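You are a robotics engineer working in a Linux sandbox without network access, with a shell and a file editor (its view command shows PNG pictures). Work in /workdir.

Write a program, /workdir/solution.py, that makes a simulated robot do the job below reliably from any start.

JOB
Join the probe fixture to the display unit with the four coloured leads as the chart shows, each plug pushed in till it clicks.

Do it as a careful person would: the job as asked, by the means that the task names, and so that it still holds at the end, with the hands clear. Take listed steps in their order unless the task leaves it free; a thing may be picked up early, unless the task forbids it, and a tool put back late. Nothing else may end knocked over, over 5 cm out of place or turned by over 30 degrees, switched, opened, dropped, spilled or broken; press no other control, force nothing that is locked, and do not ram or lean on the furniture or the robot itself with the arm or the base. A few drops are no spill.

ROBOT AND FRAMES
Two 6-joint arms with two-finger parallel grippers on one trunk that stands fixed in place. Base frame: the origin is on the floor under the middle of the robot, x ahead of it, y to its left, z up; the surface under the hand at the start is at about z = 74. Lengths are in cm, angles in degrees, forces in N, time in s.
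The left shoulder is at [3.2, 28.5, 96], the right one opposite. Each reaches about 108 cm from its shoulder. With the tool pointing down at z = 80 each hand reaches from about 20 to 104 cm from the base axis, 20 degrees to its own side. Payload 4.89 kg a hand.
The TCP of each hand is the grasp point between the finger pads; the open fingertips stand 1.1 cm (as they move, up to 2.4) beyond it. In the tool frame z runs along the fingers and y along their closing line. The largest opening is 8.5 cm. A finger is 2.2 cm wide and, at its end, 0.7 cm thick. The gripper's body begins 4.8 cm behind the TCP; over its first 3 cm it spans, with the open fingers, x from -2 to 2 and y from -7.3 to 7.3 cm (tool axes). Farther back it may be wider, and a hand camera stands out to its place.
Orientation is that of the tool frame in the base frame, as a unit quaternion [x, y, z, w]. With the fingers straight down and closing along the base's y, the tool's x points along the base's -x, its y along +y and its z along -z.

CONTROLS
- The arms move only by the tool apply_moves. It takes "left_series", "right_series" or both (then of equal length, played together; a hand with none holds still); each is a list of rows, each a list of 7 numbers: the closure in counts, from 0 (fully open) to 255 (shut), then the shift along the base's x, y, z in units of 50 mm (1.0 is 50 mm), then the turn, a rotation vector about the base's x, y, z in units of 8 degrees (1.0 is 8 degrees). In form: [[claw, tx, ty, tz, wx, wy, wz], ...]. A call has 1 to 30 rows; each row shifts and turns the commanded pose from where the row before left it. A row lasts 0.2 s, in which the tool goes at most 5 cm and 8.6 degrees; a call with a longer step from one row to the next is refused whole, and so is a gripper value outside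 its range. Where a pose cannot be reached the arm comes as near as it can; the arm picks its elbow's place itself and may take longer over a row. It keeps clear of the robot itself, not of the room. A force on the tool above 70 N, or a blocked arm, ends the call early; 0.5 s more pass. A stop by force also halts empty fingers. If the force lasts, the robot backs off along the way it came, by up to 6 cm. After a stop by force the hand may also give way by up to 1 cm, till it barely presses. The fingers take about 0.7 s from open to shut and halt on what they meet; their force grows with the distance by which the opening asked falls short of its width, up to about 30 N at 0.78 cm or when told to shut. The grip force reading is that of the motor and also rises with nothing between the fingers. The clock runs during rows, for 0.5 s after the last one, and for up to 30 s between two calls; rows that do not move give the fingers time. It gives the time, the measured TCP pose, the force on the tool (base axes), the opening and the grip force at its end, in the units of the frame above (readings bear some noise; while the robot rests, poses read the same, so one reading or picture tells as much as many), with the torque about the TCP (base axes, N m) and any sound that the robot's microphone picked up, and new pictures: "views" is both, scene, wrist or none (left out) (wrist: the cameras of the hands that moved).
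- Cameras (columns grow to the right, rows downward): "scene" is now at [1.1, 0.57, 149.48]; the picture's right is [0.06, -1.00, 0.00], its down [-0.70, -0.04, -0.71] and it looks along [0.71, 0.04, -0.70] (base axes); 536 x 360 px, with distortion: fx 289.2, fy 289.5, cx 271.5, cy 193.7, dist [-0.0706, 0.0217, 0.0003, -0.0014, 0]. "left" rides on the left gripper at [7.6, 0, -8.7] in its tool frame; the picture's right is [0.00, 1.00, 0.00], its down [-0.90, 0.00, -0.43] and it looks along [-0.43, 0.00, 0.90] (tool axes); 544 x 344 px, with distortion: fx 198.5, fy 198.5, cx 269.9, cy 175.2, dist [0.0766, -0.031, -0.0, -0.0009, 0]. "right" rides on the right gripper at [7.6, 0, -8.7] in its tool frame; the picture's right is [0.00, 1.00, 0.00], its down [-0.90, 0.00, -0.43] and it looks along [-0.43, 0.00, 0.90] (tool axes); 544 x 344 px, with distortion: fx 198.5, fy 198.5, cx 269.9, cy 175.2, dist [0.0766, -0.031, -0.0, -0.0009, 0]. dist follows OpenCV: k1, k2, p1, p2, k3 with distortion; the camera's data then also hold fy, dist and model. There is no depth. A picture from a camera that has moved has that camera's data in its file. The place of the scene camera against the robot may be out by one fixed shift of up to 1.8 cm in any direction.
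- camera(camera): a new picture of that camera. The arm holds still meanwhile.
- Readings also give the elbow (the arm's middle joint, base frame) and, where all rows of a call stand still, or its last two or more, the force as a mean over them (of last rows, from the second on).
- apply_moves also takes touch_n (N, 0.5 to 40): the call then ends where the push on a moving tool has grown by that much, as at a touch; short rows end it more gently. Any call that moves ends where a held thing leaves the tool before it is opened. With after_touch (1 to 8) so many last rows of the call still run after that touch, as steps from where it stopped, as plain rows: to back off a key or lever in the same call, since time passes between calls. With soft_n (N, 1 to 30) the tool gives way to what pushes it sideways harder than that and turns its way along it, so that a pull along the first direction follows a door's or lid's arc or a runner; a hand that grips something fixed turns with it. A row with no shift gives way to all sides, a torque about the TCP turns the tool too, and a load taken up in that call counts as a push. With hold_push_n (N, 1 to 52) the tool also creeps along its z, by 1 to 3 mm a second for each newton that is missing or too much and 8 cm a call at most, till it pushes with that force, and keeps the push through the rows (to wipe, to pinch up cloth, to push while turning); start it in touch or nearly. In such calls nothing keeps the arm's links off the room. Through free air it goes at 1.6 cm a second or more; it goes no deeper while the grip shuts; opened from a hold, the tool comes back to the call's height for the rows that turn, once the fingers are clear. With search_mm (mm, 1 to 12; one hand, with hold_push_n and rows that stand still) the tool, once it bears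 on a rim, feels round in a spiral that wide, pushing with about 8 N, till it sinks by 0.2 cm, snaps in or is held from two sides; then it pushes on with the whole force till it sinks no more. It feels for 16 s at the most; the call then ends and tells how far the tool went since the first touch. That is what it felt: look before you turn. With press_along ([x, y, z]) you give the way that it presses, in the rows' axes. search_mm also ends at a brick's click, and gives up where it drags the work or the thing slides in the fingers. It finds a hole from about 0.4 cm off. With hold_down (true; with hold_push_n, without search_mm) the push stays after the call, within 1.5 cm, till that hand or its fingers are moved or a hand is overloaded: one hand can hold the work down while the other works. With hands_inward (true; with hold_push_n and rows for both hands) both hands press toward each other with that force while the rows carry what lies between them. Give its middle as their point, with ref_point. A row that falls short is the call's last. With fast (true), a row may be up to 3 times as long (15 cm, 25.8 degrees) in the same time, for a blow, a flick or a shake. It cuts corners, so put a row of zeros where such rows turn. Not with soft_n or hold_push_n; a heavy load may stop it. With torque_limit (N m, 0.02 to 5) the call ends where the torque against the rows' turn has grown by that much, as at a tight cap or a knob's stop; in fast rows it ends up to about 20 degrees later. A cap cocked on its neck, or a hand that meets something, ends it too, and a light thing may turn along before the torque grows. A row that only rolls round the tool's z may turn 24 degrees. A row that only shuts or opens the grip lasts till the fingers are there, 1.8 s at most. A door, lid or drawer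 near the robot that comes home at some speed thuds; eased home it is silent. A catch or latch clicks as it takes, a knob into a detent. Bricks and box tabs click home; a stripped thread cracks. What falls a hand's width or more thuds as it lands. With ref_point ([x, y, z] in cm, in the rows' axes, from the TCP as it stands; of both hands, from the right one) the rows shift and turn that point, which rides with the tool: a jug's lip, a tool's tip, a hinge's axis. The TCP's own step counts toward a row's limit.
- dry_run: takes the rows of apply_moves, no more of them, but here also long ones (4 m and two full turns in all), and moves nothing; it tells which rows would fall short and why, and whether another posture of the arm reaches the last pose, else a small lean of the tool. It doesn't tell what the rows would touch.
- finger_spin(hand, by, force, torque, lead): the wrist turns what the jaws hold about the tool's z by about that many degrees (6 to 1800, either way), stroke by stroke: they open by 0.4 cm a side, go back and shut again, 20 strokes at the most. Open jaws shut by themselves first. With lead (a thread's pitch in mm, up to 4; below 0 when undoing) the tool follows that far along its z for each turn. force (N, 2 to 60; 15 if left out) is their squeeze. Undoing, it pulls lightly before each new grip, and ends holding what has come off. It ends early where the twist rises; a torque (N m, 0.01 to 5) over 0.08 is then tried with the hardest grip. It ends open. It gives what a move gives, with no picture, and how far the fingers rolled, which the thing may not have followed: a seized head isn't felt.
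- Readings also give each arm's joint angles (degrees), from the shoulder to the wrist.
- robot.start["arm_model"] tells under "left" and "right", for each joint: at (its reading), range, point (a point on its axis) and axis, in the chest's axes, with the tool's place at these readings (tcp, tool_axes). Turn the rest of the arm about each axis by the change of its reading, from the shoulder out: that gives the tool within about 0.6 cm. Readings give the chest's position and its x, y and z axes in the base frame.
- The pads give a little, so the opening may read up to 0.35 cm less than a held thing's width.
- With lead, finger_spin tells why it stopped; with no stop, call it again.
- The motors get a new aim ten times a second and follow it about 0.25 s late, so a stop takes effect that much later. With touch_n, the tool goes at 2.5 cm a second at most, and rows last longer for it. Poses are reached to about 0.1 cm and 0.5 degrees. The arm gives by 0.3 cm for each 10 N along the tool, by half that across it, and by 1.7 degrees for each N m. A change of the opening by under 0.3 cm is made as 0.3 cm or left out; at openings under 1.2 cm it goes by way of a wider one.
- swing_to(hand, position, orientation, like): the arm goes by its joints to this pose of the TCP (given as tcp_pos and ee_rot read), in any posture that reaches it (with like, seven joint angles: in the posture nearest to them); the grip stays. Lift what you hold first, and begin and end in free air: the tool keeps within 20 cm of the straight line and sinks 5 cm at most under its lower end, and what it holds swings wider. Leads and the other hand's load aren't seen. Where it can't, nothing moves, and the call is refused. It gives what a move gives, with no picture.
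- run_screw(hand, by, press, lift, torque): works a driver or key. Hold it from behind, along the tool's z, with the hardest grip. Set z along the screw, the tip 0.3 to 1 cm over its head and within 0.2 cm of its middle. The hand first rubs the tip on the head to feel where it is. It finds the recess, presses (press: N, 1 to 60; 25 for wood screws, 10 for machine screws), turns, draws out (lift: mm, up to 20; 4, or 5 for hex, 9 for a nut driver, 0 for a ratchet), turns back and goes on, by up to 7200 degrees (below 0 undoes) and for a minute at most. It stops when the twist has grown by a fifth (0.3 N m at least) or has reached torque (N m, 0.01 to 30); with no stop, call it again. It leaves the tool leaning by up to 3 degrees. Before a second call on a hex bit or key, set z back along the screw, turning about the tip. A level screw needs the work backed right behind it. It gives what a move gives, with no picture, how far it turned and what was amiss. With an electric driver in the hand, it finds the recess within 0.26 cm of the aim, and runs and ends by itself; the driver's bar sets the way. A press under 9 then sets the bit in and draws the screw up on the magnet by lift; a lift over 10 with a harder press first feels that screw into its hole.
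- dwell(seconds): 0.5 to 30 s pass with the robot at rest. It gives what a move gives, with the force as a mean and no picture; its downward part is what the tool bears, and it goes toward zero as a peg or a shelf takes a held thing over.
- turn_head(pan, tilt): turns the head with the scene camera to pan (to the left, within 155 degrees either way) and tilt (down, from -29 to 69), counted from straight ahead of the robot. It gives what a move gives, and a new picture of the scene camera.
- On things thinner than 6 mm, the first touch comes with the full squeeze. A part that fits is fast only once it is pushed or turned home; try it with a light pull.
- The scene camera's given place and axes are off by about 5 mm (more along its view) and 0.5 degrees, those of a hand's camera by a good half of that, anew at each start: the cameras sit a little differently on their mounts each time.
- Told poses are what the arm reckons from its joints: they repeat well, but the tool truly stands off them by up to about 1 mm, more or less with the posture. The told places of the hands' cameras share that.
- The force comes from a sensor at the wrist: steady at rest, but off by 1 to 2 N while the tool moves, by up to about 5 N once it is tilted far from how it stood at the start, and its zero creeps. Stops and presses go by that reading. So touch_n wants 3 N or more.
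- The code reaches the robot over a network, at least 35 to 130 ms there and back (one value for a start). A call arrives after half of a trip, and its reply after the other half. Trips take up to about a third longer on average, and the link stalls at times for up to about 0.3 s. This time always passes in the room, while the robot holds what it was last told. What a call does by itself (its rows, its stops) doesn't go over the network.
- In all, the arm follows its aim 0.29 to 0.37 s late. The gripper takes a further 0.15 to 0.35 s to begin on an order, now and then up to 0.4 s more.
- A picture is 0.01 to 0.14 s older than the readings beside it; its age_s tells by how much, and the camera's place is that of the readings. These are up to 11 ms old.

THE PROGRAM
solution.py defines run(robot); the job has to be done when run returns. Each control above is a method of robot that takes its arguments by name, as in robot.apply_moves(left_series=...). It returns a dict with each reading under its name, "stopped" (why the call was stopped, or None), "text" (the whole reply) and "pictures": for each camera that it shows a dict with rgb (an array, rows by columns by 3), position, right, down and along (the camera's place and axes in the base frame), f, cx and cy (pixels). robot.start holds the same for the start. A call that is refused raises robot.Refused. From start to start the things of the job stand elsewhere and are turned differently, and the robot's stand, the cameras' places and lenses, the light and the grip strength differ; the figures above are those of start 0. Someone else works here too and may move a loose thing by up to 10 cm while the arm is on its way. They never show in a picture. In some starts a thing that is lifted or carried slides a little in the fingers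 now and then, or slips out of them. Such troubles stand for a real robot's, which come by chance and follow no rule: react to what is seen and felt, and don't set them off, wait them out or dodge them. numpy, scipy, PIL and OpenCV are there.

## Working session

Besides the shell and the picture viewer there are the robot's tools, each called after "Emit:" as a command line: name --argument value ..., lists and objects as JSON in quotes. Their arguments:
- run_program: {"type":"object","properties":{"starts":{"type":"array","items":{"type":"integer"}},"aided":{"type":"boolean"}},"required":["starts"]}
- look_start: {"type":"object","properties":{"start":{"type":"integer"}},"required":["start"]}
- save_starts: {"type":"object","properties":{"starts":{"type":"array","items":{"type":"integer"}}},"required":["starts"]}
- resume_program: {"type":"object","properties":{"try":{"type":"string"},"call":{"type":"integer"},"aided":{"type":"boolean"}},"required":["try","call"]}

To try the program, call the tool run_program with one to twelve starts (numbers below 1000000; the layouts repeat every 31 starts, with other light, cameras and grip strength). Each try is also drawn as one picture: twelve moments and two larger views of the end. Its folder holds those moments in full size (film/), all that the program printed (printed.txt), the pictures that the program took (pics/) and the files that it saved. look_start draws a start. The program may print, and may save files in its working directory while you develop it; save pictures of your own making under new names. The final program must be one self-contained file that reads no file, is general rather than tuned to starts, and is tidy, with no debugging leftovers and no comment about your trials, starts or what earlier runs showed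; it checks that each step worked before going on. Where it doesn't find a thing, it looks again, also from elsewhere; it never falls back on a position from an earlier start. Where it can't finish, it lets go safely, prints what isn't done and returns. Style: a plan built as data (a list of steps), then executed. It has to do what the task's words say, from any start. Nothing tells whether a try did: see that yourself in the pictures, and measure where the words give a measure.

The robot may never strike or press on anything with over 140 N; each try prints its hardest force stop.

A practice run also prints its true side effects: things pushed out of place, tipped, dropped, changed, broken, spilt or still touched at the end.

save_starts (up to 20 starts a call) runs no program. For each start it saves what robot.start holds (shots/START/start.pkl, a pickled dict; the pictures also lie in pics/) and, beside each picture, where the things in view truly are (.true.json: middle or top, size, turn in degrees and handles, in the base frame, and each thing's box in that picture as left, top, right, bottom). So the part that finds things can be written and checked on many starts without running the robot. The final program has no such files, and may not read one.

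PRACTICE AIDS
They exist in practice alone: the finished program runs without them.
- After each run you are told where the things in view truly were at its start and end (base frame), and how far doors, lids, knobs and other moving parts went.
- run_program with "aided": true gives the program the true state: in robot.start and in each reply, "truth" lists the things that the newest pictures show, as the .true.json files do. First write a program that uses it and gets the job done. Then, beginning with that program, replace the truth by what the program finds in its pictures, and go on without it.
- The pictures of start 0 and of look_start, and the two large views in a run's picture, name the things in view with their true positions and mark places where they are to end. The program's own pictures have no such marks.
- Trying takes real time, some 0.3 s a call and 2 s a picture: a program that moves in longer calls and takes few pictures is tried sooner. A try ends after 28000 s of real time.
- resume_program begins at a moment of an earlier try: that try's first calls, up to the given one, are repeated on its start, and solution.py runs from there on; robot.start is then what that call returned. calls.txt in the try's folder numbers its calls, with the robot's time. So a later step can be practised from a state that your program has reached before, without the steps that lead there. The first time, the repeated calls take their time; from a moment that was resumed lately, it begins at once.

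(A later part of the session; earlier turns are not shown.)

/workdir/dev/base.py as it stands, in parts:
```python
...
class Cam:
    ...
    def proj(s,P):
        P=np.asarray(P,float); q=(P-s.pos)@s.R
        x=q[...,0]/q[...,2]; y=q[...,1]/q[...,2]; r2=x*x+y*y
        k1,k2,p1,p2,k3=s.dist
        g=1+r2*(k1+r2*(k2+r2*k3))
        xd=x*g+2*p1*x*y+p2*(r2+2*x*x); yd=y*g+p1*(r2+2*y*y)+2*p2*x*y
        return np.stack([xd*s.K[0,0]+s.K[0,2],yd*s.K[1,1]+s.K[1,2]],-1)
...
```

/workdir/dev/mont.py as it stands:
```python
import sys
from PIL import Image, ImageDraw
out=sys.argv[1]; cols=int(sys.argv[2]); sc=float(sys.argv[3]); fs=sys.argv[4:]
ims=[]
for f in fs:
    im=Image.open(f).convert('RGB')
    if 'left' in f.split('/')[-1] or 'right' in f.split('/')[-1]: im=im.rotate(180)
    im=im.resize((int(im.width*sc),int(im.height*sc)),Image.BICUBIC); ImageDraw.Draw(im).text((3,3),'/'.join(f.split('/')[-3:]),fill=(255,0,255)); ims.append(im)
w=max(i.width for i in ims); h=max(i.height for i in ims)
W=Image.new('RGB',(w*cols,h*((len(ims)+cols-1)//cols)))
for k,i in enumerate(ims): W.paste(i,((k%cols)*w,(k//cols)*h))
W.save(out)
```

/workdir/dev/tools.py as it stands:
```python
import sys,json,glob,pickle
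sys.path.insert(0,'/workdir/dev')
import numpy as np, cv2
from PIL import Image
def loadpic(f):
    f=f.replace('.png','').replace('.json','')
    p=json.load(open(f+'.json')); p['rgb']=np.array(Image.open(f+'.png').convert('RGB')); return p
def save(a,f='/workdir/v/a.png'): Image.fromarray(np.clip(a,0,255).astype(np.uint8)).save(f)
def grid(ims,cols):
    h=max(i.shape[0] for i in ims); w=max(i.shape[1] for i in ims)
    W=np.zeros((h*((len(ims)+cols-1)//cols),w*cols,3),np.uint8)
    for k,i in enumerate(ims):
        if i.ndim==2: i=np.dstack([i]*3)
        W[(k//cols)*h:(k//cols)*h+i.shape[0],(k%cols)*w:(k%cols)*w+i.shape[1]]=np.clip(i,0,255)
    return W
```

Emit:
run_program --starts '[0]' --aided true

```text
start 0: the program ran to its end; ended at 79 s after 49 calls; force stops 0; side effects: none; picture: runs/005_start0/film.png
truly, at the start (base frame, cm): red lead middle [72.3, -10.7, 74.4]; red plug middle [78.6, 18.1, 74.7], turned -15.0 degrees; red plug middle [66.0, -39.6, 74.7], turned 168.0 degrees; yellow lead middle [64.3, 12.4, 74.5]; yellow plug middle [64.5, 41.6, 74.7], turned 176.0 degrees; yellow plug middle [65.6, -17.0, 74.7], turned -2.0 degrees; blue lead middle [75.7, 0.2, 74.3]; blue plug middle [80.5, 29.2, 74.7], turned 168.0 degrees; blue plug middle [71.4, -29.0, 74.7], turned -9.0 degrees; green lead middle [65.1, 5.2, 74.3]; green plug middle [70.6, 33.9, 74.7], turned 170.0 degrees; green plug middle [59.2, -23.5, 74.7], turned 171.0 degrees
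truly, at the end (base frame, cm): red lead middle [72.4, -10.7, 74.4]; red plug middle [78.6, 18.1, 74.7], turned -14.0 degrees; red plug middle [66.1, -39.6, 74.7], turned 166.0 degrees; yellow lead middle [63.1, 0.4, 75.1]; yellow plug middle [81.2, 13.0, 78.0], turned 99.0 degrees; yellow plug middle [68.9, -22.7, 74.7], turned 40.0 degrees; blue lead middle [75.7, 0.2, 74.3]; blue plug middle [80.5, 29.2, 74.7], turned 168.0 degrees; blue plug middle [71.4, -29.0, 74.7], turned -9.0 degrees; green lead middle [65.1, 5.2, 74.3]; green plug middle [70.6, 33.9, 74.7], turned 170.0 degrees; green plug middle [59.2, -23.6, 74.7], turned -9.0 degrees; display unit middle [83.5, -12.5, 83.2], turned -90.0 degrees; probe fixture middle [92.8, 12.4, 81.3], turned -82.0 degrees
] err [-0.    0.04  0.11] 0.2 [18.5, 42.6, 0.0, 89.8, 125.2, 108.5, 111.7] [0.0, -0.8, 2.5]
jaw 255 0.0 24.5
go right [ 65.63 -16.07  84.76] err [ 0.05 -0.03 -0.13] 0.3 [18.6, 36.2, 0.0, 87.5, 116.6, 108.9, 111.7] [0.1, 0.0, -0.5]
go right [68.57 -5.6  83.81] err [0.   0.06 0.01] 0.3 [22.1, 37.2, 0.0, 95.4, 151.1, 97.4, 20.7] [0.6, -0.4, -0.1]
go right [70.57 -5.6  79.81] err [ 0.   -0.05  0.01] 0.1 [21.3, 42.5, 0.0, 92.9, 154.1, 97.2, 20.1] [0.0, -0.5, 0.5]
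go right [72.97 -5.6  79.81] err [-0.02  0.02 -0.04] 0.2 [20.6, 44.6, 0.0, 88.8, 152.1, 96.9, 19.4] [0.2, -0.3, 0.0]
home [74.56807689 -5.6        79.81094221]
0 depth -1.44 side 0.01 -0.04 F -0.3 -0.4 0.2 [0.05, -0.06, 0.05] 0.0
1 depth -1.22 side 0.04 -0.04 F 0.0 -0.4 -0.2 [0.06, -0.03, 0.03] 0.0
2 depth -1.02 side 0.08 -0.05 F 0.1 -0.4 0.5 [0.04, 0.0, 0.04] 0.0
3 depth -0.83 side 0.06 -0.04 F 0.4 -0.5 0.5 [0.06, 0.06, 0.03] 0.0
4 depth -0.6 side -0.03 -0.05 F -0.3 -0.2 -0.1 [0.02, -0.05, 0.02] 0.0
5 depth -0.42 side -0.01 -0.04 F -0.2 -0.9 -0.1 [0.1, -0.04, 0.05] 0.0
6 depth -0.23 side -0.0 -0.06 F 0.1 -0.5 -0.1 [0.03, -0.01, 0.02] 0.0
7 depth 0.0 side 0.03 -0.05 F 0.4 -0.5 -0.2 [0.04, 0.02, 0.03] 0.0
8 depth 0.16 side 0.05 -0.07 F 0.1 -0.6 -0.1 [0.06, -0.01, 0.04] 0.0
9 depth 0.36 side 0.06 -0.04 F 0.3 -0.6 -0.2 [0.06, 0.0, 0.03] 0.0
10 depth 0.56 side 0.07 -0.04 F 0.3 -0.6 -0.1 [0.07, 0.03, 0.04] 0.0
11 depth 0.64 side 0.08 -0.03 F -3.9 -1.2 0.7 [0.08, 0.05, 0.05] 0.0
   T yellow plug [81.2, 13.0, 78.0] 99.0 90
   T yellow plug [68.9, -22.7, 74.7] 40.0 91
   T display unit [83.5, -12.5, 83.2] -90.0 0
   T probe fixture [92.8, 12.4, 81.3] -82.0 0
jaw 170 2.79 0.1
go right [73.19 -5.52 85.78] err [ 0.2  -0.1  -0.04] 0.5 [20.5, 39.8, 0.0, 86.9, 145.6, 97.0, 19.8] [0.4, -0.3, -0.6]
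   T yellow plug [81.2, 13.0, 78.0] 99.0 90
   T yellow plug [68.9, -22.7, 74.7] 40.0 91
   T display unit [83.5, -12.5, 83.2] -90.0 0
   T probe fixture [92.8, 12.4, 81.3] -82.0 0
go right [60.19 -5.52 94.78] err [-0.02  0.08  0.08] 0.3 [25.4, 20.3, 0.0, 102.9, 141.8, 98.4, 23.9] [0.5, -0.9, -0.1]
['stopped', 'text', 't', 'left_tcp_pos', 'left_ee_rot', 'left_wrist_force', 'left_torque', 'left_opening', 'left_gripper_force', 'left_joint angles', 'left_elbow', 'right_tcp_pos', 'right_ee_rot', 'right_wrist_force', 'right_torque', 'right_opening', 'right_gripper_force', 'right_joint angles', 'right_elbow', "right joints allow a turn about the tool's z of", 'chest position', 'chest axes', 'head pan, tilt', 'truth', 'pictures']
```

```bash
cd /workdir; cat $(ls -d runs/* | tail -1)/printed.txt | cut -c1-220 | head -90
```

```text
jaw 165 2.99 0.0
go left [64.43 40.67 82.76] err [-0.05  0.02  0.04] 0.5 [-3.9, 28.2, 0.0, 108.1, 138.9, 109.7, 81.4] [0.1, 0.6, 0.6]
go left [64.43 40.67 76.76] err [-0.02  0.02 -0.05] 0.3 [-3.8, 34.8, 0.0, 109.7, 147.5, 109.8, 81.9] [-0.2, 0.7, 0.3]
jaw 255 1.39 30.1
go left [64.43 40.67 84.76] err [-0.08 -0.   -0.01] 0.3 [-3.8, 26.2, 0.0, 107.7, 136.8, 109.8, 81.9] [0.4, 0.6, -0.9]
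go left [74.23 12.11 83.81] err [ 0.1  -0.09 -0.07] 0.3 [16.0, 39.5, 0.0, 91.1, 149.2, 98.2, 22.6] [-0.4, 0.8, 0.2]
go left [76.21 12.39 79.81] err [ 0.02  0.02 -0.02] 0.3 [15.2, 44.7, 0.0, 88.5, 151.5, 97.8, 21.9] [-0.1, 1.2, 0.4]
go left [78.58 12.72 79.81] err [-0.03  0.06  0.04] 0.2 [14.5, 46.6, 0.0, 84.6, 150.0, 97.7, 21.2] [-0.8, 0.9, 0.2]
home [80.16896538 12.94742727 79.81094221]
0 depth -1.43 side 0.02 0.02 F -0.8 0.9 -0.4 [-0.07, -0.12, -0.05] 1.39
1 depth -1.23 side 0.0 0.02 F -0.7 0.9 -0.2 [-0.07, -0.1, -0.03] 1.39
2 depth -1.14 side 0.01 0.12 F -3.4 -0.3 0.8 [-0.15, -0.04, -0.11] 1.39
3 depth -0.93 side -0.06 0.21 F -3.7 -1.1 2.0 [-0.15, -0.01, -0.12] 1.39
4 depth -0.78 side -0.09 0.21 F -6.8 0.0 2.5 [-0.13, -0.02, -0.08] 1.39
5 depth -0.58 side -0.08 0.2 F -5.7 -0.1 3.4 [-0.1, -0.07, -0.06] 1.39
6 depth -0.47 side -0.08 0.22 F -9.6 0.6 4.1 [-0.11, 0.0, -0.05] 1.39
7 depth -0.37 side -0.09 0.22 F -13.3 1.5 4.6 [-0.13, 0.01, -0.04] 1.39
8 depth -0.31 side -0.04 0.24 F -16.3 -0.0 5.1 [-0.14, 0.1, -0.08] 1.39
9 depth 0.08 side -0.05 0.22 F -10.1 -1.3 3.7 [-0.12, 0.05, -0.07] 1.39
   | heard: snap
10 depth 0.09 side -0.05 0.22 F -16.9 -0.7 5.0 [-0.09, 0.07, -0.03] 1.39
11 depth 0.11 side -0.06 0.23 F -23.2 0.8 6.0 [-0.09, 0.12, 0.02] 1.39
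   T yellow plug [81.2, 13.1, 78.0] 100.0 89
   T yellow plug [68.2, -22.1, 74.7] 36.0 91
   T probe fixture [92.8, 12.4, 81.3] -82.0 0
   T display unit [83.5, -12.5, 83.2] -90.0 0
jaw 170 2.89 0.1
go left [78.3  12.62 86.04] err [ 0.64  0.21 -0.24] 0.7 [14.3, 41.9, 0.0, 83.1, 144.3, 97.4, 20.9] [0.2, 0.9, 0.1]
   T yellow plug [81.2, 13.0, 78.0] 99.0 90
   T yellow plug [68.2, -22.1, 74.7] 36.0 91
   T probe fixture [92.8, 12.4, 81.3] -82.0 0
   T display unit [83.5, -12.5, 83.2] -90.0 0
go left [65.43 10.81 95.04] err [-0.03  0.04  0.1 ] 0.3 [19.5, 22.3, 0.0, 99.2, 139.4, 99.3, 25.9] [0.1, 0.8, 0.2]
go left [55 35 95] err [ 0.01 -0.03  0.01] 0.3 [-7.6, 4.6, 0.0, 114.6, 119.3, 89.9, -7.4] [0.5, -0.1, 0.4]
jaw 165 2.99 0.0
go right [ 65.63 -16.07  82.76] err [-0.05 -0.02 -0.05] 0.3 [18.5, 37.7, 0.0, 88.0, 118.2, 108.8, 111.9] [0.1, 0.4, 0.0]
go right [ 65.63 -16.07  76.76] err [-0.    0.04  0.11] 0.2 [18.5, 42.6, 0.0, 89.8, 125.2, 108.5, 111.7] [0.0, -0.8, 2.5]
jaw 255 0.0 24.5
go right [ 65.63 -16.07  84.76] err [ 0.05 -0.03 -0.13] 0.3 [18.6, 36.2, 0.0, 87.5, 116.6, 108.9, 111.7] [0.1, 0.0, -0.5]
go right [68.57 -5.6  83.81] err [0.   0.06 0.01] 0.3 [22.1, 37.2, 0.0, 95.4, 151.1, 97.4, 20.7] [0.6, -0.4, -0.1]
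go right [70.57 -5.6  79.81] err [ 0.   -0.05  0.01] 0.1 [21.3, 42.5, 0.0, 92.9, 154.1, 97.2, 20.1] [0.0, -0.5, 0.5]
go right [72.97 -5.6  79.81] err [-0.02  0.02 -0.04] 0.2 [20.6, 44.6, 0.0, 88.8, 152.1, 96.9, 19.4] [0.2, -0.3, 0.0]
home [74.56807689 -5.6        79.81094221]
0 depth -1.44 side 0.01 -0.04 F -0.3 -0.4 0.2 [0.05, -0.06, 0.05] 0.0
1 depth -1.22 side 0.04 -0.04 F 0.0 -0.4 -0.2 [0.06, -0.03, 0.03] 0.0
2 depth -1.02 side 0.08 -0.05 F 0.1 -0.4 0.5 [0.04, 0.0, 0.04] 0.0
3 depth -0.83 side 0.06 -0.04 F 0.4 -0.5 0.5 [0.06, 0.06, 0.03] 0.0
4 depth -0.6 side -0.03 -0.05 F -0.3 -0.2 -0.1 [0.02, -0.05, 0.02] 0.0
5 depth -0.42 side -0.01 -0.04 F -0.2 -0.9 -0.1 [0.1, -0.04, 0.05] 0.0
6 depth -0.23 side -0.0 -0.06 F 0.1 -0.5 -0.1 [0.03, -0.01, 0.02] 0.0
7 depth 0.0 side 0.03 -0.05 F 0.4 -0.5 -0.2 [0.04, 0.02, 0.03] 0.0
8 depth 0.16 side 0.05 -0.07 F 0.1 -0.6 -0.1 [0.06, -0.01, 0.04] 0.0
9 depth 0.36 side 0.06 -0.04 F 0.3 -0.6 -0.2 [0.06, 0.0, 0.03] 0.0
10 depth 0.56 side 0.07 -0.04 F 0.3 -0.6 -0.1 [0.07, 0.03, 0.04] 0.0
11 depth 0.64 side 0.08 -0.03 F -3.9 -1.2 0.7 [0.08, 0.05, 0.05] 0.0
   T yellow plug [81.2, 13.0, 78.0] 99.0 90
   T yellow plug [68.9, -22.7, 74.7] 40.0 91
   T display unit [83.5, -12.5, 83.2] -90.0 0
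   T probe fixture [92.8, 12.4, 81.3] -82.0 0
jaw 170 2.79 0.1
go right [73.19 -5.52 85.78] err [ 0.2  -0.1  -0.04] 0.5 [20.5, 39.8, 0.0, 86.9, 145.6, 97.0, 19.8] [0.4, -0.3, -0.6]
   T yellow plug [81.2, 13.0, 78.0] 99.0 90
   T yellow plug [68.9, -22.7, 74.7] 40.0 91
   T display unit [83.5, -12.5, 83.2] -90.0 0
   T probe fixture [92.8, 12.4, 81.3] -82.0 0
go right [60.19 -5.52 94.78] err [-0.02  0.08  0.08] 0.3 [25.4, 20.3, 0.0, 102.9, 141.8, 98.4, 23.9] [0.5, -0.9, -0.1]
['stopped', 'text', 't', 'left_tcp_pos', 'left_ee_rot', 'left_wrist_force', 'left_torque', 'left_opening', 'left_gripper_force', 'left_joint angles', 'left_elbow', 'right_tcp_pos', 'right_ee_rot', 'right_wrist_force', 'r
```

```bash
cd /workdir; P=runs/005_start0/pics; ls $P | grep png | tr '\n' ' '; python3 dev/mont.py v/a.png 3 1.15 $(ls $P/*left.png | tail -n +2) $(ls $P/*scene.png | tail -n 1)
```

```text
000_left.png 000_right.png 000_scene.png 002_left.png 003_left.png 006_left.png 009_left.png 010_left.png 026_left.png 029_left.png 030_left.png 030_scene.png 033_right.png 035_right.png 037_right.png 040_right.png 041_right.png 057_right.png 059_right.png 061_right.png 061_scene.png 
```

View /workdir/v/a.png

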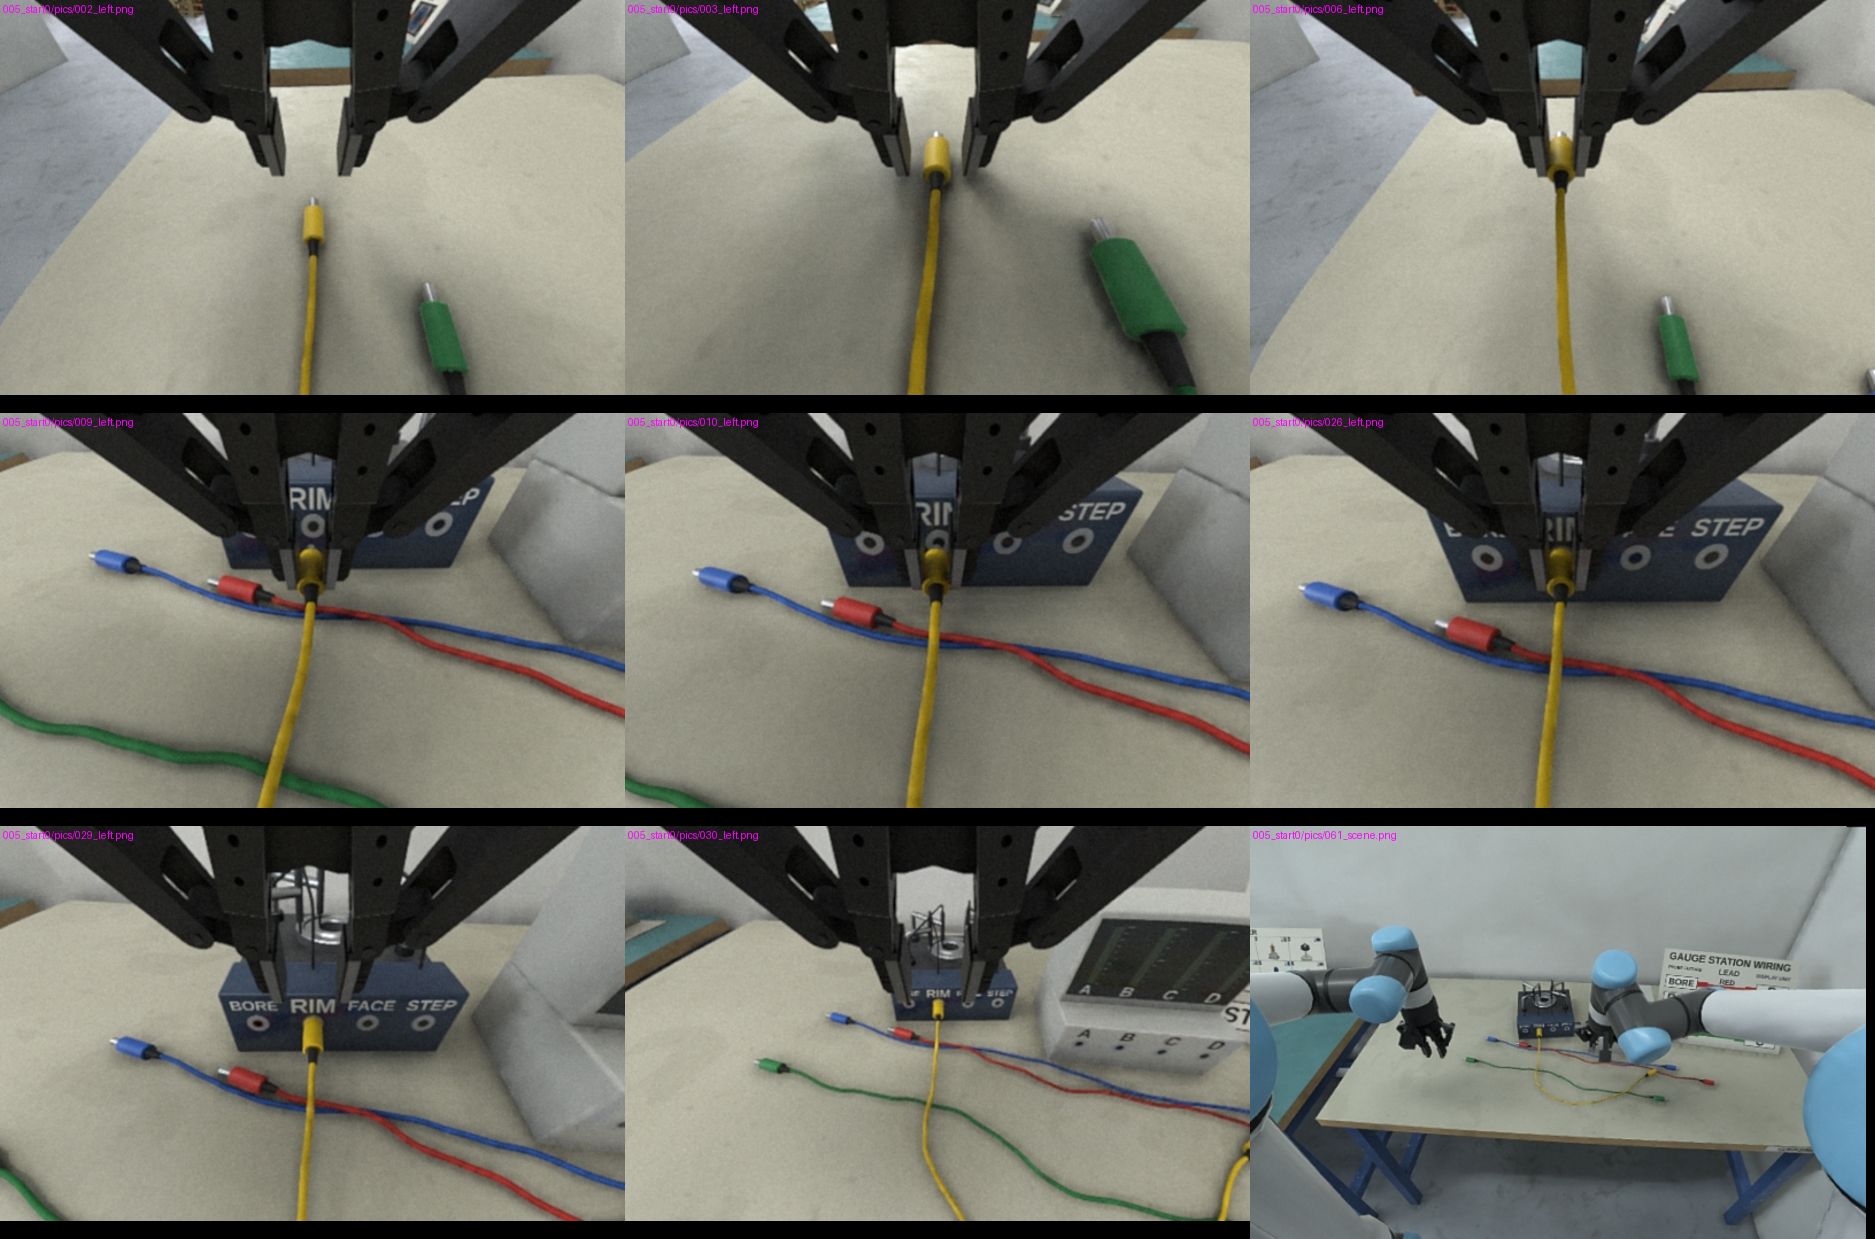

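```bash
cd /workdir; cat >> dev/tools.py <<'EOF'
def rect(c,o,ex,ey,w,h,s=30):
    u,v=np.meshgrid((np.arange(int(w*s))+.5)/s-w/2,h/2-(np.arange(int(h*s))+.5)/s)
    P=np.asarray(o)+u[...,None]*np.asarray(ex)+v[...,None]*np.asarray(ey)
    m=c.proj(P).astype(np.float32)
    im=cv2.remap(c.rgb,m[...,0],m[...,1],cv2.INTER_CUBIC)
    for k in range(int(w)+1): cv2.line(im,(k*s,0),(k*s,10 if k%5==0 else 4),(255,0,255))
    for k in range(int(h)+1): cv2.line(im,(0,k*s),(10 if k%5==0 else 4,k*s),(255,0,255))
    return im
EOF
python3 - <<'EOF'
import sys; sys.path.insert(0,'/workdir/dev')
from tools import *; from base import *
ims=[]
for f in ['003_start0/pics/008_right','005_start0/pics/030_left','004_start0/pics/047_right','004_start0/pics/047_scene']:
    c=Cam(loadpic('/workdir/runs/'+f))
    if 'right' in f: c.pos[2]-=0.6
    ims.append(rect(c,[80.5,-12.5,84],[0,-1,0],[0,0,1.],24,20,16))
a=np.radians(-7); f=np.array([np.cos(a),np.sin(a),0]); ex=np.array([np.sin(a),-np.cos(a),0])
for t,fn in ((18,'004_start0/pics/047_right'),(18,'003_start0/pics/002_scene')):
    c=Cam(loadpic('/workdir/runs/'+fn)); up=np.array([0,0,1.])*np.cos(np.radians(t))+f*np.sin(np.radians(t))
    if 'right' in fn: c.pos[2]-=0.6
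    o=np.array([91.6,-46.6,74])-9.65*f
    ims.append(rect(c,o+14*up,ex,up,48,32,16))
save(np.vstack([grid(ims[:4],4),grid(ims[4:],2)]))
EOF
```

```text
(no output)
```

View /workdir/v/a.png

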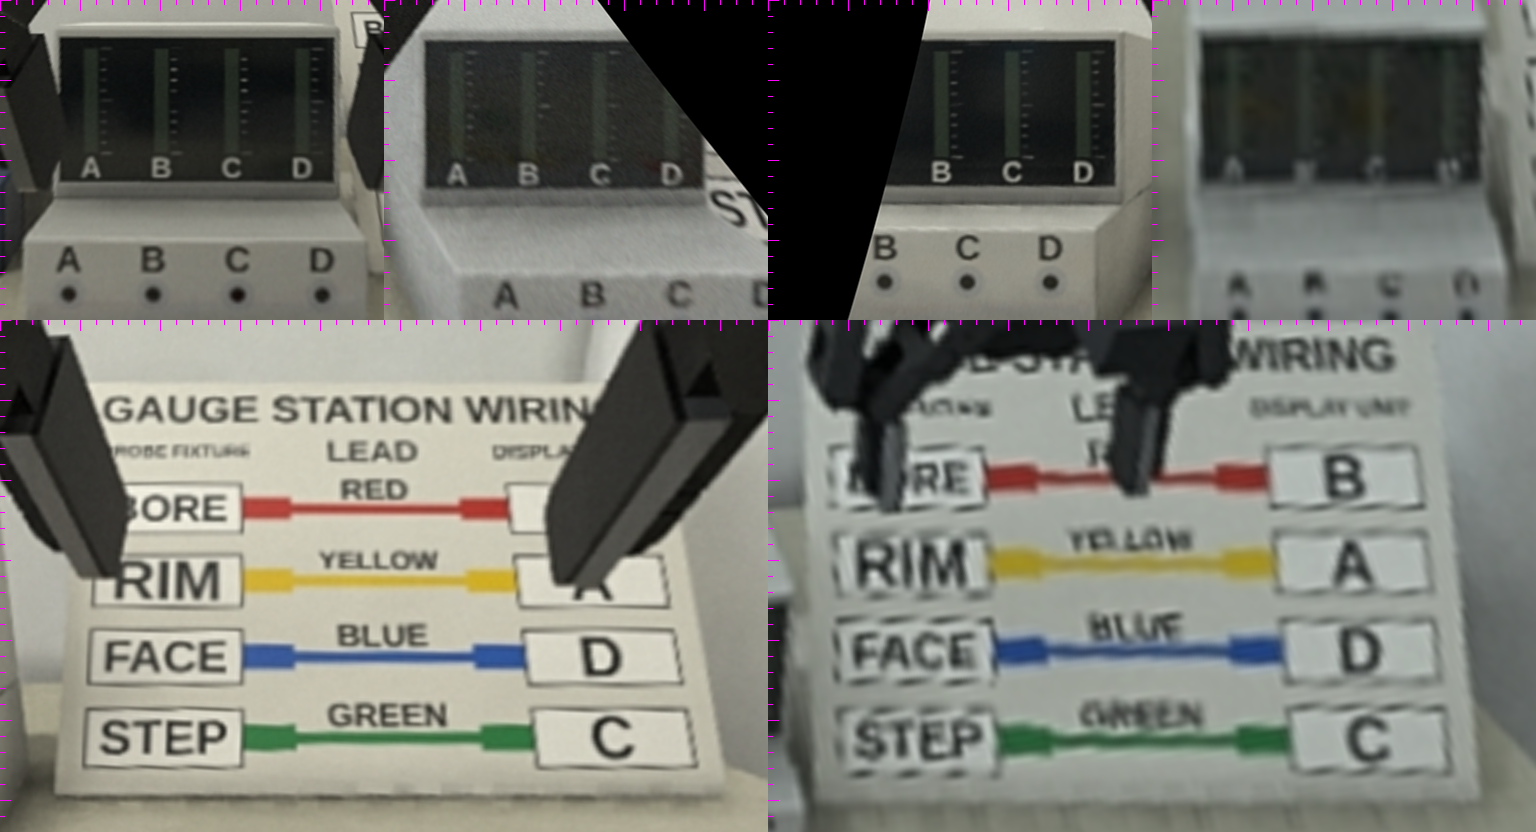

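```bash
cd /workdir; cat > dev/p1_geom.py <<'EOF'
"""Joins the probe fixture to the display unit with four leads, as the wiring chart shows.

Lengths are in cm, angles in degrees, forces in N; places are in the robot's base frame.
"""
import itertools
from collections import namedtuple

import cv2
import numpy as np
from scipy.optimize import least_squares, linear_sum_assignment
from scipy.spatial.transform import Rotation

HANDS = ("left", "right")
SIDE = {"left": 1.0, "right": -1.0}
COLOURS = ("red", "yellow", "blue", "green")
UP = np.array([0.0, 0.0, 1.0])
BENCH_Z = 74.0

# Both units: a front panel with a row of sockets.
PANEL_WIDTH, PANEL_HEIGHT = 19.0, 6.7
SOCKET_PITCH, SOCKET_HEIGHT = 4.6, 4.0
SOCKET_OFFSETS = SOCKET_PITCH * np.array([1.5, 0.5, -0.5, -1.5])

# A plug: pin, coloured barrel, black strain relief, cord.
BARREL_HALF, BARREL_RADIUS = 1.5, 0.75
PIN_LENGTH, RELIEF_LENGTH = 1.25, 1.2
CORD_RADIUS, CORD_LENGTH = 0.25, 54.0


class Trouble(Exception):
    """A step did not work."""


# ---------------------------------------------------------------- geometry

def level(heading):
    """Level unit vector(s) with this heading."""
    a = np.radians(heading)
    return np.stack([np.cos(a), np.sin(a), np.zeros_like(a)], -1)


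def heading_of(v):
    return float(np.degrees(np.arctan2(v[1], v[0])))


def wrap(angle):
    return (angle + 180.0) % 360.0 - 180.0


def lattice(*axes):
    """All combinations of the given values, one to a row."""
    return np.stack(np.meshgrid(*axes, indexing="ij"), -1).reshape(-1, len(axes)).astype(float)


def place(local, origin, heading):
    """Base-frame places of points given as (ahead, left, up) from origin(s) with heading(s)."""
    local, origin = np.asarray(local, float), np.asarray(origin, float)
    heading = np.asarray(heading, float)
    axes = np.stack([level(heading), level(heading + 90), np.broadcast_to(UP, heading.shape + (3,))], -2)
    return local @ axes + (origin[..., None, :] if local.ndim > 1 else origin)


def tool_axes(heading, lean, roll=0.0):
    """Tool frame with the fingers down, their tips leaning towards the heading, the camera behind."""
    down = np.diag([-1.0, 1.0, -1.0])
    return Rotation.from_euler("ZXY", [heading, roll, -lean], degrees=True).as_matrix() @ down


class View:
    """One picture with its camera's place and lens."""

    def __init__(self, picture):
        self.rgb = np.asarray(picture["rgb"])[..., :3].astype(np.float32)
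        self.position = np.array(picture["position"], float)
        told = np.array([picture["right"], picture["down"], picture["along"]], float).T
        self.axes = Rotation.from_matrix(told).as_matrix()
        self.lens = np.array([[picture["f"], 0, picture["cx"]],
                              [0, picture.get("fy", picture["f"]), picture["cy"]], [0, 0, 1.0]])
        self.dist = np.array(picture.get("dist", np.zeros(5)), float)

    def shifted(self, mount):
        """This view with a shift and a turn (camera axes) of the camera on its mount."""
        other = object.__new__(View)
        other.__dict__.update(self.__dict__)
        other.position = self.position + self.axes @ mount[:3]
        other.axes = self.axes @ Rotation.from_rotvec(mount[3:], degrees=True).as_matrix()
        return other

    def project(self, points):
        """Pixels of base-frame points; far outside the picture for points out of view."""
        q = (np.asarray(points, float) - self.position) @ self.axes
        depth = np.maximum(q[..., 2], 1e-3)
        x, y = q[..., 0] / depth, q[..., 1] / depth
        r2 = x * x + y * y
        k1, k2, p1, p2, k3 = self.dist
        gain = 1 + r2 * (k1 + r2 * (k2 + r2 * k3))
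        u = (x * gain + 2 * p1 * x * y + p2 * (r2 + 2 * x * x)) * self.lens[0, 0] + self.lens[0, 2]
        v = (y * gain + p1 * (r2 + 2 * y * y) + 2 * p2 * x * y) * self.lens[1, 1] + self.lens[1, 2]
        return np.where((r2 < 2.8)[..., None], np.stack([u, v], -1), -1e3)

    def rays(self, pixels):
        pixels = np.asarray(pixels, float)
        flat = cv2.undistortPoints(pixels.reshape(-1, 1, 2), self.lens, self.dist).reshape(-1, 2)
        return (np.c_[flat, np.ones(len(flat))] @ self.axes.T).reshape(pixels.shape[:-1] + (3,))

    def on_plane(self, pixels, point, normal=UP):
        """Where the pixels' rays meet a plane."""
        rays = self.rays(pixels)
        return self.position + rays * (((point - self.position) @ normal) / (rays @ normal))[..., None]

    def sample(self, image, points, outside=0.0):
        """Values of a picture-sized image at base-frame points."""
        pixels = self.project(points).astype(np.float32)
        flat = pixels.reshape(-1, 2)
        padded = np.zeros((-(-len(flat) // 1024) * 1024, 2), np.float32)
        padded[:len(flat)] = flat
        values = cv2.remap(image, padded.reshape(-1, 1024, 2), None, cv2.INTER_LINEAR,
                           borderMode=cv2.BORDER_CONSTANT, borderValue=(outside,) * 4)
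        return values.reshape((-1,) + image.shape[2:])[:len(flat)].reshape(pixels.shape[:-1] + image.shape[2:])


def smooth(image, sigma):
    return cv2.GaussianBlur(image, (0, 0), sigma)


def ramp(x, low, high):
    return np.clip((x - low) / (high - low), 0, 1).astype(np.float32)
EOF
cat > dev/p2_units.py <<'EOF'


# ---------------------------------------------------------------- the two units

class Unit:
    """The fixture or the display: origin at the foot of the panel's middle, heading into it."""

    def __init__(self, name, origin, heading):
        self.name, self.origin, self.heading = name, np.array(origin, float), float(heading)

    def point(self, local):
        return place(local, self.origin, self.heading)

    def local(self, points):
        return (np.asarray(points) - self.origin) @ np.array([level(self.heading), level(self.heading + 90), UP]).T

    def sockets(self):
        return self.point([[0, offset, SOCKET_HEIGHT] for offset in SOCKET_OFFSETS])


def bench_tone(view, bench_z):
    """The bench top's colour in this picture."""
    seen = view.sample(view.rgb, lattice(np.arange(55, 80, 1.0), np.arange(-40, 50, 1.0), [bench_z]), -1e3)
    seen = seen[seen.min(1) > 0]
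    if len(seen) < 100:
        seen = view.rgb[:view.rgb.shape[0] // 2].reshape(-1, 3)
    light = seen.sum(1)
    return np.median(seen[light >= np.percentile(light, 50)], 0)


def locate_units(view, bench_z):
    """Rough places of the fixture (a dark blue block) and the display (a dark screen in a light case)."""
    tone = np.log((smooth(view.rgb, 0.8) + 4) / (bench_tone(view, bench_z) + 4))
    dark = ramp(-tone[..., 1], 0.35, 0.8)
    blue = ramp(tone[..., 2] - tone[..., 0], 0.35, 0.65)
    across, ends = np.linspace(-8, 8, 7), [-11.3, 11.3]
    patterns = {
        "fixture": (dark * blue, np.r_[lattice([0], across, [0.8, 2.2]), lattice([1, 2.5], across, [PANEL_HEIGHT])],
                    [lattice([-1.3], across, [0]), lattice([0], ends, [1, 3, 5]), lattice([7], across, [PANEL_HEIGHT])]),
        "display": (dark * (1 - blue), lattice([4], np.linspace(-7.7, 7.7, 5), [10.7, 13.5, 16.6]),
                    [lattice([2.5], across, [PANEL_HEIGHT]), lattice([5.5], across, [18.5]),
                     lattice([4], [-10, 10], [10, 13, 16]), lattice([0], across, [1.5])]),
    }
    found = {}
    for name, (feature, inside, borders) in patterns.items():
        poses = lattice(np.arange(58, 112, 1.5), np.arange(-55, 60, 1.5), np.arange(-36, 37, 12))
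        for spread in (1.5, 0.5, 0.0):
            origins = np.c_[poses[:, :2], np.full(len(poses), bench_z)]
            score = view.sample(feature, place(inside, origins, poses[:, 2])).mean(1)
            for border in borders:
                score -= view.sample(feature, place(border, origins, poses[:, 2]), 1.0).mean(1) * 1.5 / len(borders)
            best = poses[np.argmax(score)]
            steps = np.linspace(-spread, spread, 9)
            poses = best + lattice(steps, steps, 8 * steps)
        if score.max() > 0.45:
            found[name] = Unit(name, [best[0], best[1], bench_z], best[2])
            found[name].score = score.max()
    return found
EOF
cat > dev/t1.py <<'EOF'
import sys,time; sys.path.insert(0,'/workdir/dev')
from tools import *
exec(open('/workdir/dev/p1_geom.py').read()); exec(open('/workdir/dev/p2_units.py').read())
for s in range(16):
    d=pickle.load(open(f'/workdir/shots/{s}/start.pkl','rb')); v=View(d['pictures']['scene']); t=time.time()
    f=locate_units(v,74)
    print(s,[(n,np.round(u.origin[:2],1).tolist(),round(u.heading),round(float(u.score),2)) for n,u in f.items()],round(time.time()-t,1))
EOF
python3 dev/t1.py
```

```text
0 [('display', [77.4, -13.0], -1, 0.99)] 0.3
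1 [('display', [86.5, 2.1], -2, 0.89)] 0.2
2 [('display', [86.1, 0.4], 2, 0.99)] 0.2
3 [('display', [78.8, -1.1], -4, 1.0)] 0.2
4 [('display', [83.1, -13.0], 0, 0.98)] 0.2
5 [('display', [82.9, -7.8], 3, 0.99)] 0.2
6 [('display', [75.9, -9.1], 0, 0.97)] 0.2
7 [('display', [86.1, -12.8], -3, 1.0)] 0.3
8 [('display', [72.8, -9.5], 3, 0.99)] 0.3
9 [('display', [85.6, -8.5], 2, 1.0)] 0.3
10 [('display', [83.4, -12.5], 0, 1.0)] 0.2
11 [('display', [83.2, -13.1], 0, 0.96)] 0.3
12 [('display', [85.4, -3.4], 4, 1.0)] 0.3
13 [('display', [76.0, -3.9], 0, 1.0)] 0.2
14 [('display', [87.5, 2.0], 11, 0.99)] 0.2
15 [('display', [78.6, -13.0], 2, 0.99)] 0.2
```

```bash
cd /workdir; cat > dev/t1.py <<'EOF'
import sys,time; sys.path.insert(0,'/workdir/dev')
from tools import *
exec(open('/workdir/dev/p1_geom.py').read()); exec(open('/workdir/dev/p2_units.py').read())
ims=[]
for s in [0,6,10,5]:
    d=pickle.load(open(f'/workdir/shots/{s}/start.pkl','rb')); v=View(d['pictures']['scene']); t=time.time()
    tone = np.log((smooth(v.rgb, 0.8) + 4) / (bench_tone(v, 74) + 4)); print(bench_tone(v,74))
    ims+= [a[100:260,170:400] for a in (v.rgb,-tone[...,1]*128,(tone[...,2]-tone[...,0])*255)]
save(cv2.resize(grid(ims,3),None,fx=1.6,fy=1.6))
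EOF
python3 dev/t1.py
```

```text
[150.16797 155.03125 141.11719]
[240.79688 206.125   168.     ]
[169.34375 150.97168 120.27246]
[156.61719 156.98438 142.375  ]
```

View /workdir/v/a.png

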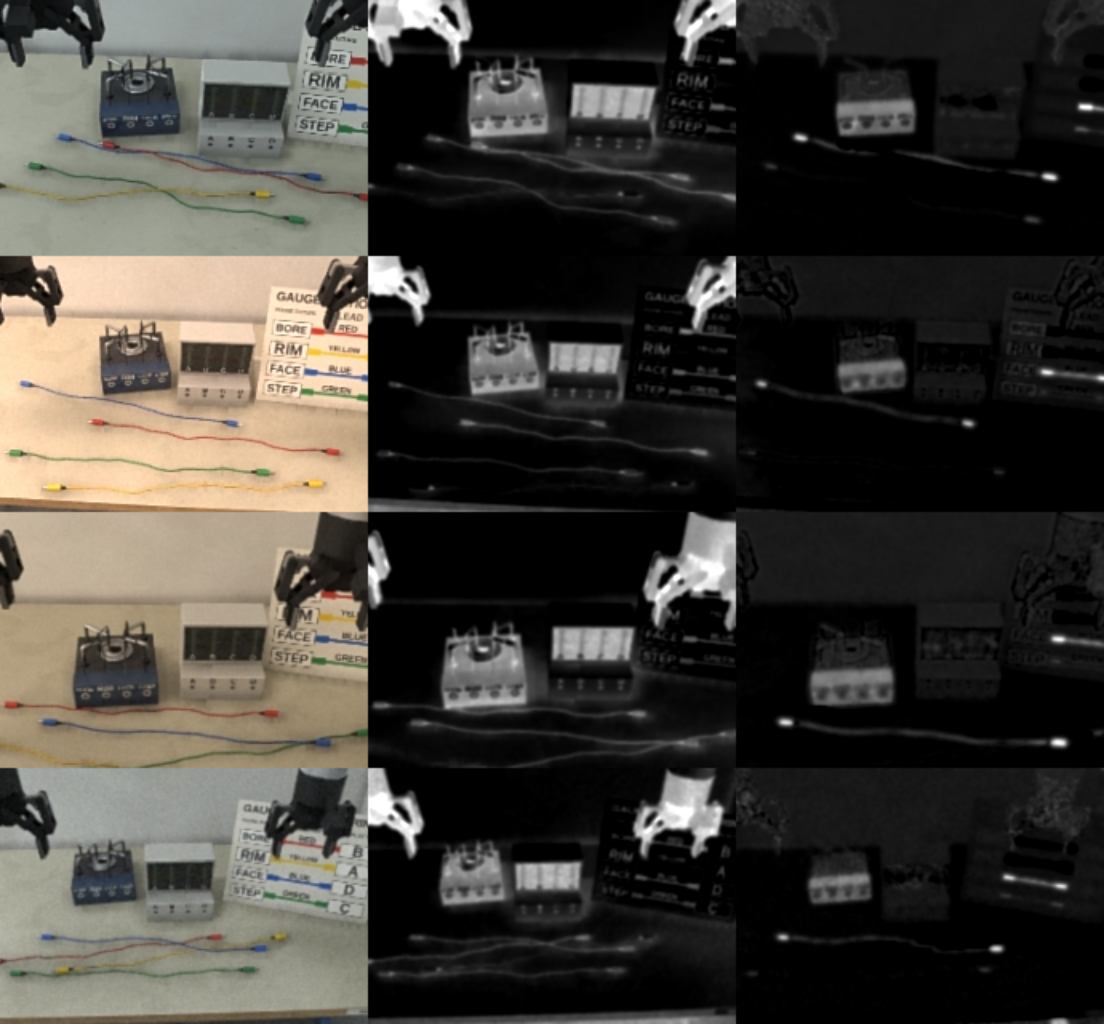

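```bash
cd /workdir; cat > dev/t1.py <<'EOF'
import sys,time; sys.path.insert(0,'/workdir/dev')
from tools import *
exec(open('/workdir/dev/p1_geom.py').read()); exec(open('/workdir/dev/p2_units.py').read().replace('> 0.45','> -9'))
for s in range(16):
    d=pickle.load(open(f'/workdir/shots/{s}/start.pkl','rb')); v=View(d['pictures']['scene']); t=time.time()
    f=locate_units(v,74)
    print(s,[(n,np.round(u.origin[:2],1).tolist(),round(u.heading),round(float(u.score),2)) for n,u in f.items()],round(time.time()-t,1))
EOF
python3 dev/t1.py
```

```text
0 [('fixture', [83.6, 11.0], 8, 0.36), ('display', [77.4, -13.0], -1, 0.99)] 0.3
1 [('fixture', [101.5, 25.6], 25, 0.24), ('display', [86.5, 2.1], -2, 0.89)] 0.3
2 [('fixture', [81.9, 22.6], 7, 0.25), ('display', [86.1, 0.4], 2, 0.99)] 0.2
3 [('fixture', [86.4, 21.6], 24, 0.25), ('display', [78.8, -1.1], -4, 1.0)] 0.3
4 [('fixture', [79.6, 11.9], -8, 0.44), ('display', [83.1, -13.0], 0, 0.98)] 0.3
5 [('fixture', [91.8, 14.4], 5, 0.25), ('display', [82.9, -7.8], 3, 0.99)] 0.3
6 [('fixture', [80.2, 11.8], 10, 0.2), ('display', [75.9, -9.1], 0, 0.97)] 0.3
7 [('fixture', [83.9, 10.6], 7, 0.33), ('display', [86.1, -12.8], -3, 1.0)] 0.2
8 [('fixture', [77.0, 15.9], -10, 0.42), ('display', [72.8, -9.5], 3, 0.99)] 0.2
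9 [('fixture', [80.1, 14.4], 17, 0.38), ('display', [85.6, -8.5], 2, 1.0)] 0.2
10 [('fixture', [81.2, 11.5], 4, 0.27), ('display', [83.4, -12.5], 0, 1.0)] 0.2
11 [('fixture', [83.1, 7.6], 14, 0.31), ('display', [83.2, -13.1], 0, 0.96)] 0.2
12 [('fixture', [92.6, 20.0], 5, 0.29), ('display', [85.4, -3.4], 4, 1.0)] 0.2
13 [('fixture', [80.6, 18.2], 34, 0.22), ('display', [76.0, -3.9], 0, 1.0)] 0.2
14 [('fixture', [89.8, 26.8], 18, 0.27), ('display', [87.5, 2.0], 11, 0.99)] 0.2
15 [('fixture', [78.2, 9.0], 7, 0.39), ('display', [78.6, -13.0], 2, 0.99)] 0.2
```

```bash
cd /workdir; cat > dev/t2.py <<'EOF'
import sys,time; sys.path.insert(0,'/workdir/dev')
from tools import *
exec(open('/workdir/dev/p1_geom.py').read()); exec(open('/workdir/dev/p2_units.py').read().replace('> 0.45','> -9'))
for s in [0,6,12]:
    d=pickle.load(open(f'/workdir/shots/{s}/start.pkl','rb')); v=View(d['pictures']['scene']); t=time.time()
    u=locate_units(v,74)['fixture']
    tone = np.log((smooth(v.rgb, 0.8) + 4) / (bench_tone(v, 74) + 4))
    pts=[[-3,0,0],[-1.3,0,0],[0,0,.8],[0,0,2.2],[0,0,4],[0,0,6],[1,0,6.7],[2.5,0,6.7],[5,0,6.7],[7,0,6.7],[9,0,6.7]]
    t=v.sample(tone,u.point(pts)); print(np.round(-t[:,1],2)); print(np.round(t[:,2]-t[:,0],2))
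EOF
python3 dev/t2.py
```

```text
[0.3  0.56 1.26 1.19 1.21 0.9  0.91 0.98 1.13 0.82 0.34]
[-0.01  0.04  0.39  0.39  0.36  0.44  0.52  0.53  0.21  0.16  0.14]
[0.3  0.45 1.28 1.18 1.21 0.98 0.92 0.98 1.12 0.95 0.32]
[-0.02  0.03  0.26  0.37  0.41  0.41  0.47  0.47  0.2   0.1   0.14]
[0.13 0.3  1.17 1.01 0.95 0.73 0.86 0.9  1.   0.84 0.14]
[0.01 0.06 0.36 0.36 0.38 0.38 0.51 0.51 0.24 0.14 0.14]
```

```bash
cd /workdir; sed -i 's/tone\[..., 0\], 0.35, 0.65)/tone[..., 0], 0.2, 0.4)/; s/(dark \* (1 - blue), /(dark * (1 - blue ** 2), /' dev/p2_units.py; python3 dev/t1.py
```

```text
0 [('fixture', [83.4, 10.9], 8, 0.92), ('display', [77.4, -13.0], -1, 0.99)] 0.3
1 [('fixture', [93.6, 22.5], 27, 0.77), ('display', [86.5, 2.1], -2, 0.89)] 0.3
2 [('fixture', [82.4, 22.6], 8, 0.77), ('display', [86.1, 0.4], 2, 0.99)] 0.3
3 [('fixture', [79.8, 19.2], 20, 0.75), ('display', [78.8, -1.1], -4, 1.0)] 0.3
4 [('fixture', [79.0, 11.5], -7, 0.97), ('display', [83.1, -13.0], 0, 0.98)] 0.3
5 [('fixture', [92.1, 14.6], 7, 0.81), ('display', [82.9, -7.8], 3, 0.99)] 0.3
6 [('fixture', [80.8, 12.0], 10, 0.77), ('display', [75.9, -9.1], 0, 0.97)] 0.3
7 [('fixture', [83.6, 10.4], 9, 0.93), ('display', [86.1, -12.8], -3, 1.0)] 0.3
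8 [('fixture', [76.8, 16.4], -12, 0.98), ('display', [72.8, -9.5], 3, 0.99)] 0.3
9 [('fixture', [80.0, 13.9], 20, 0.95), ('display', [85.6, -8.5], 2, 1.0)] 0.3
10 [('fixture', [81.1, 12.1], 1, 0.86), ('display', [83.4, -12.5], 0, 1.0)] 0.3
11 [('fixture', [83.5, 7.5], 13, 0.83), ('display', [83.2, -13.1], 0, 0.96)] 0.3
12 [('fixture', [92.5, 20.1], 2, 0.85), ('display', [85.5, -3.1], 4, 1.0)] 0.2
13 [('fixture', [81.2, 18.0], 36, 0.7), ('display', [76.0, -4.0], 0, 0.99)] 0.2
14 [('fixture', [90.1, 26.8], 19, 0.84), ('display', [87.5, 2.0], 11, 0.99)] 0.3
15 [('fixture', [78.0, 8.4], 9, 0.94), ('display', [78.6, -13.0], 2, 0.99)] 0.3
```

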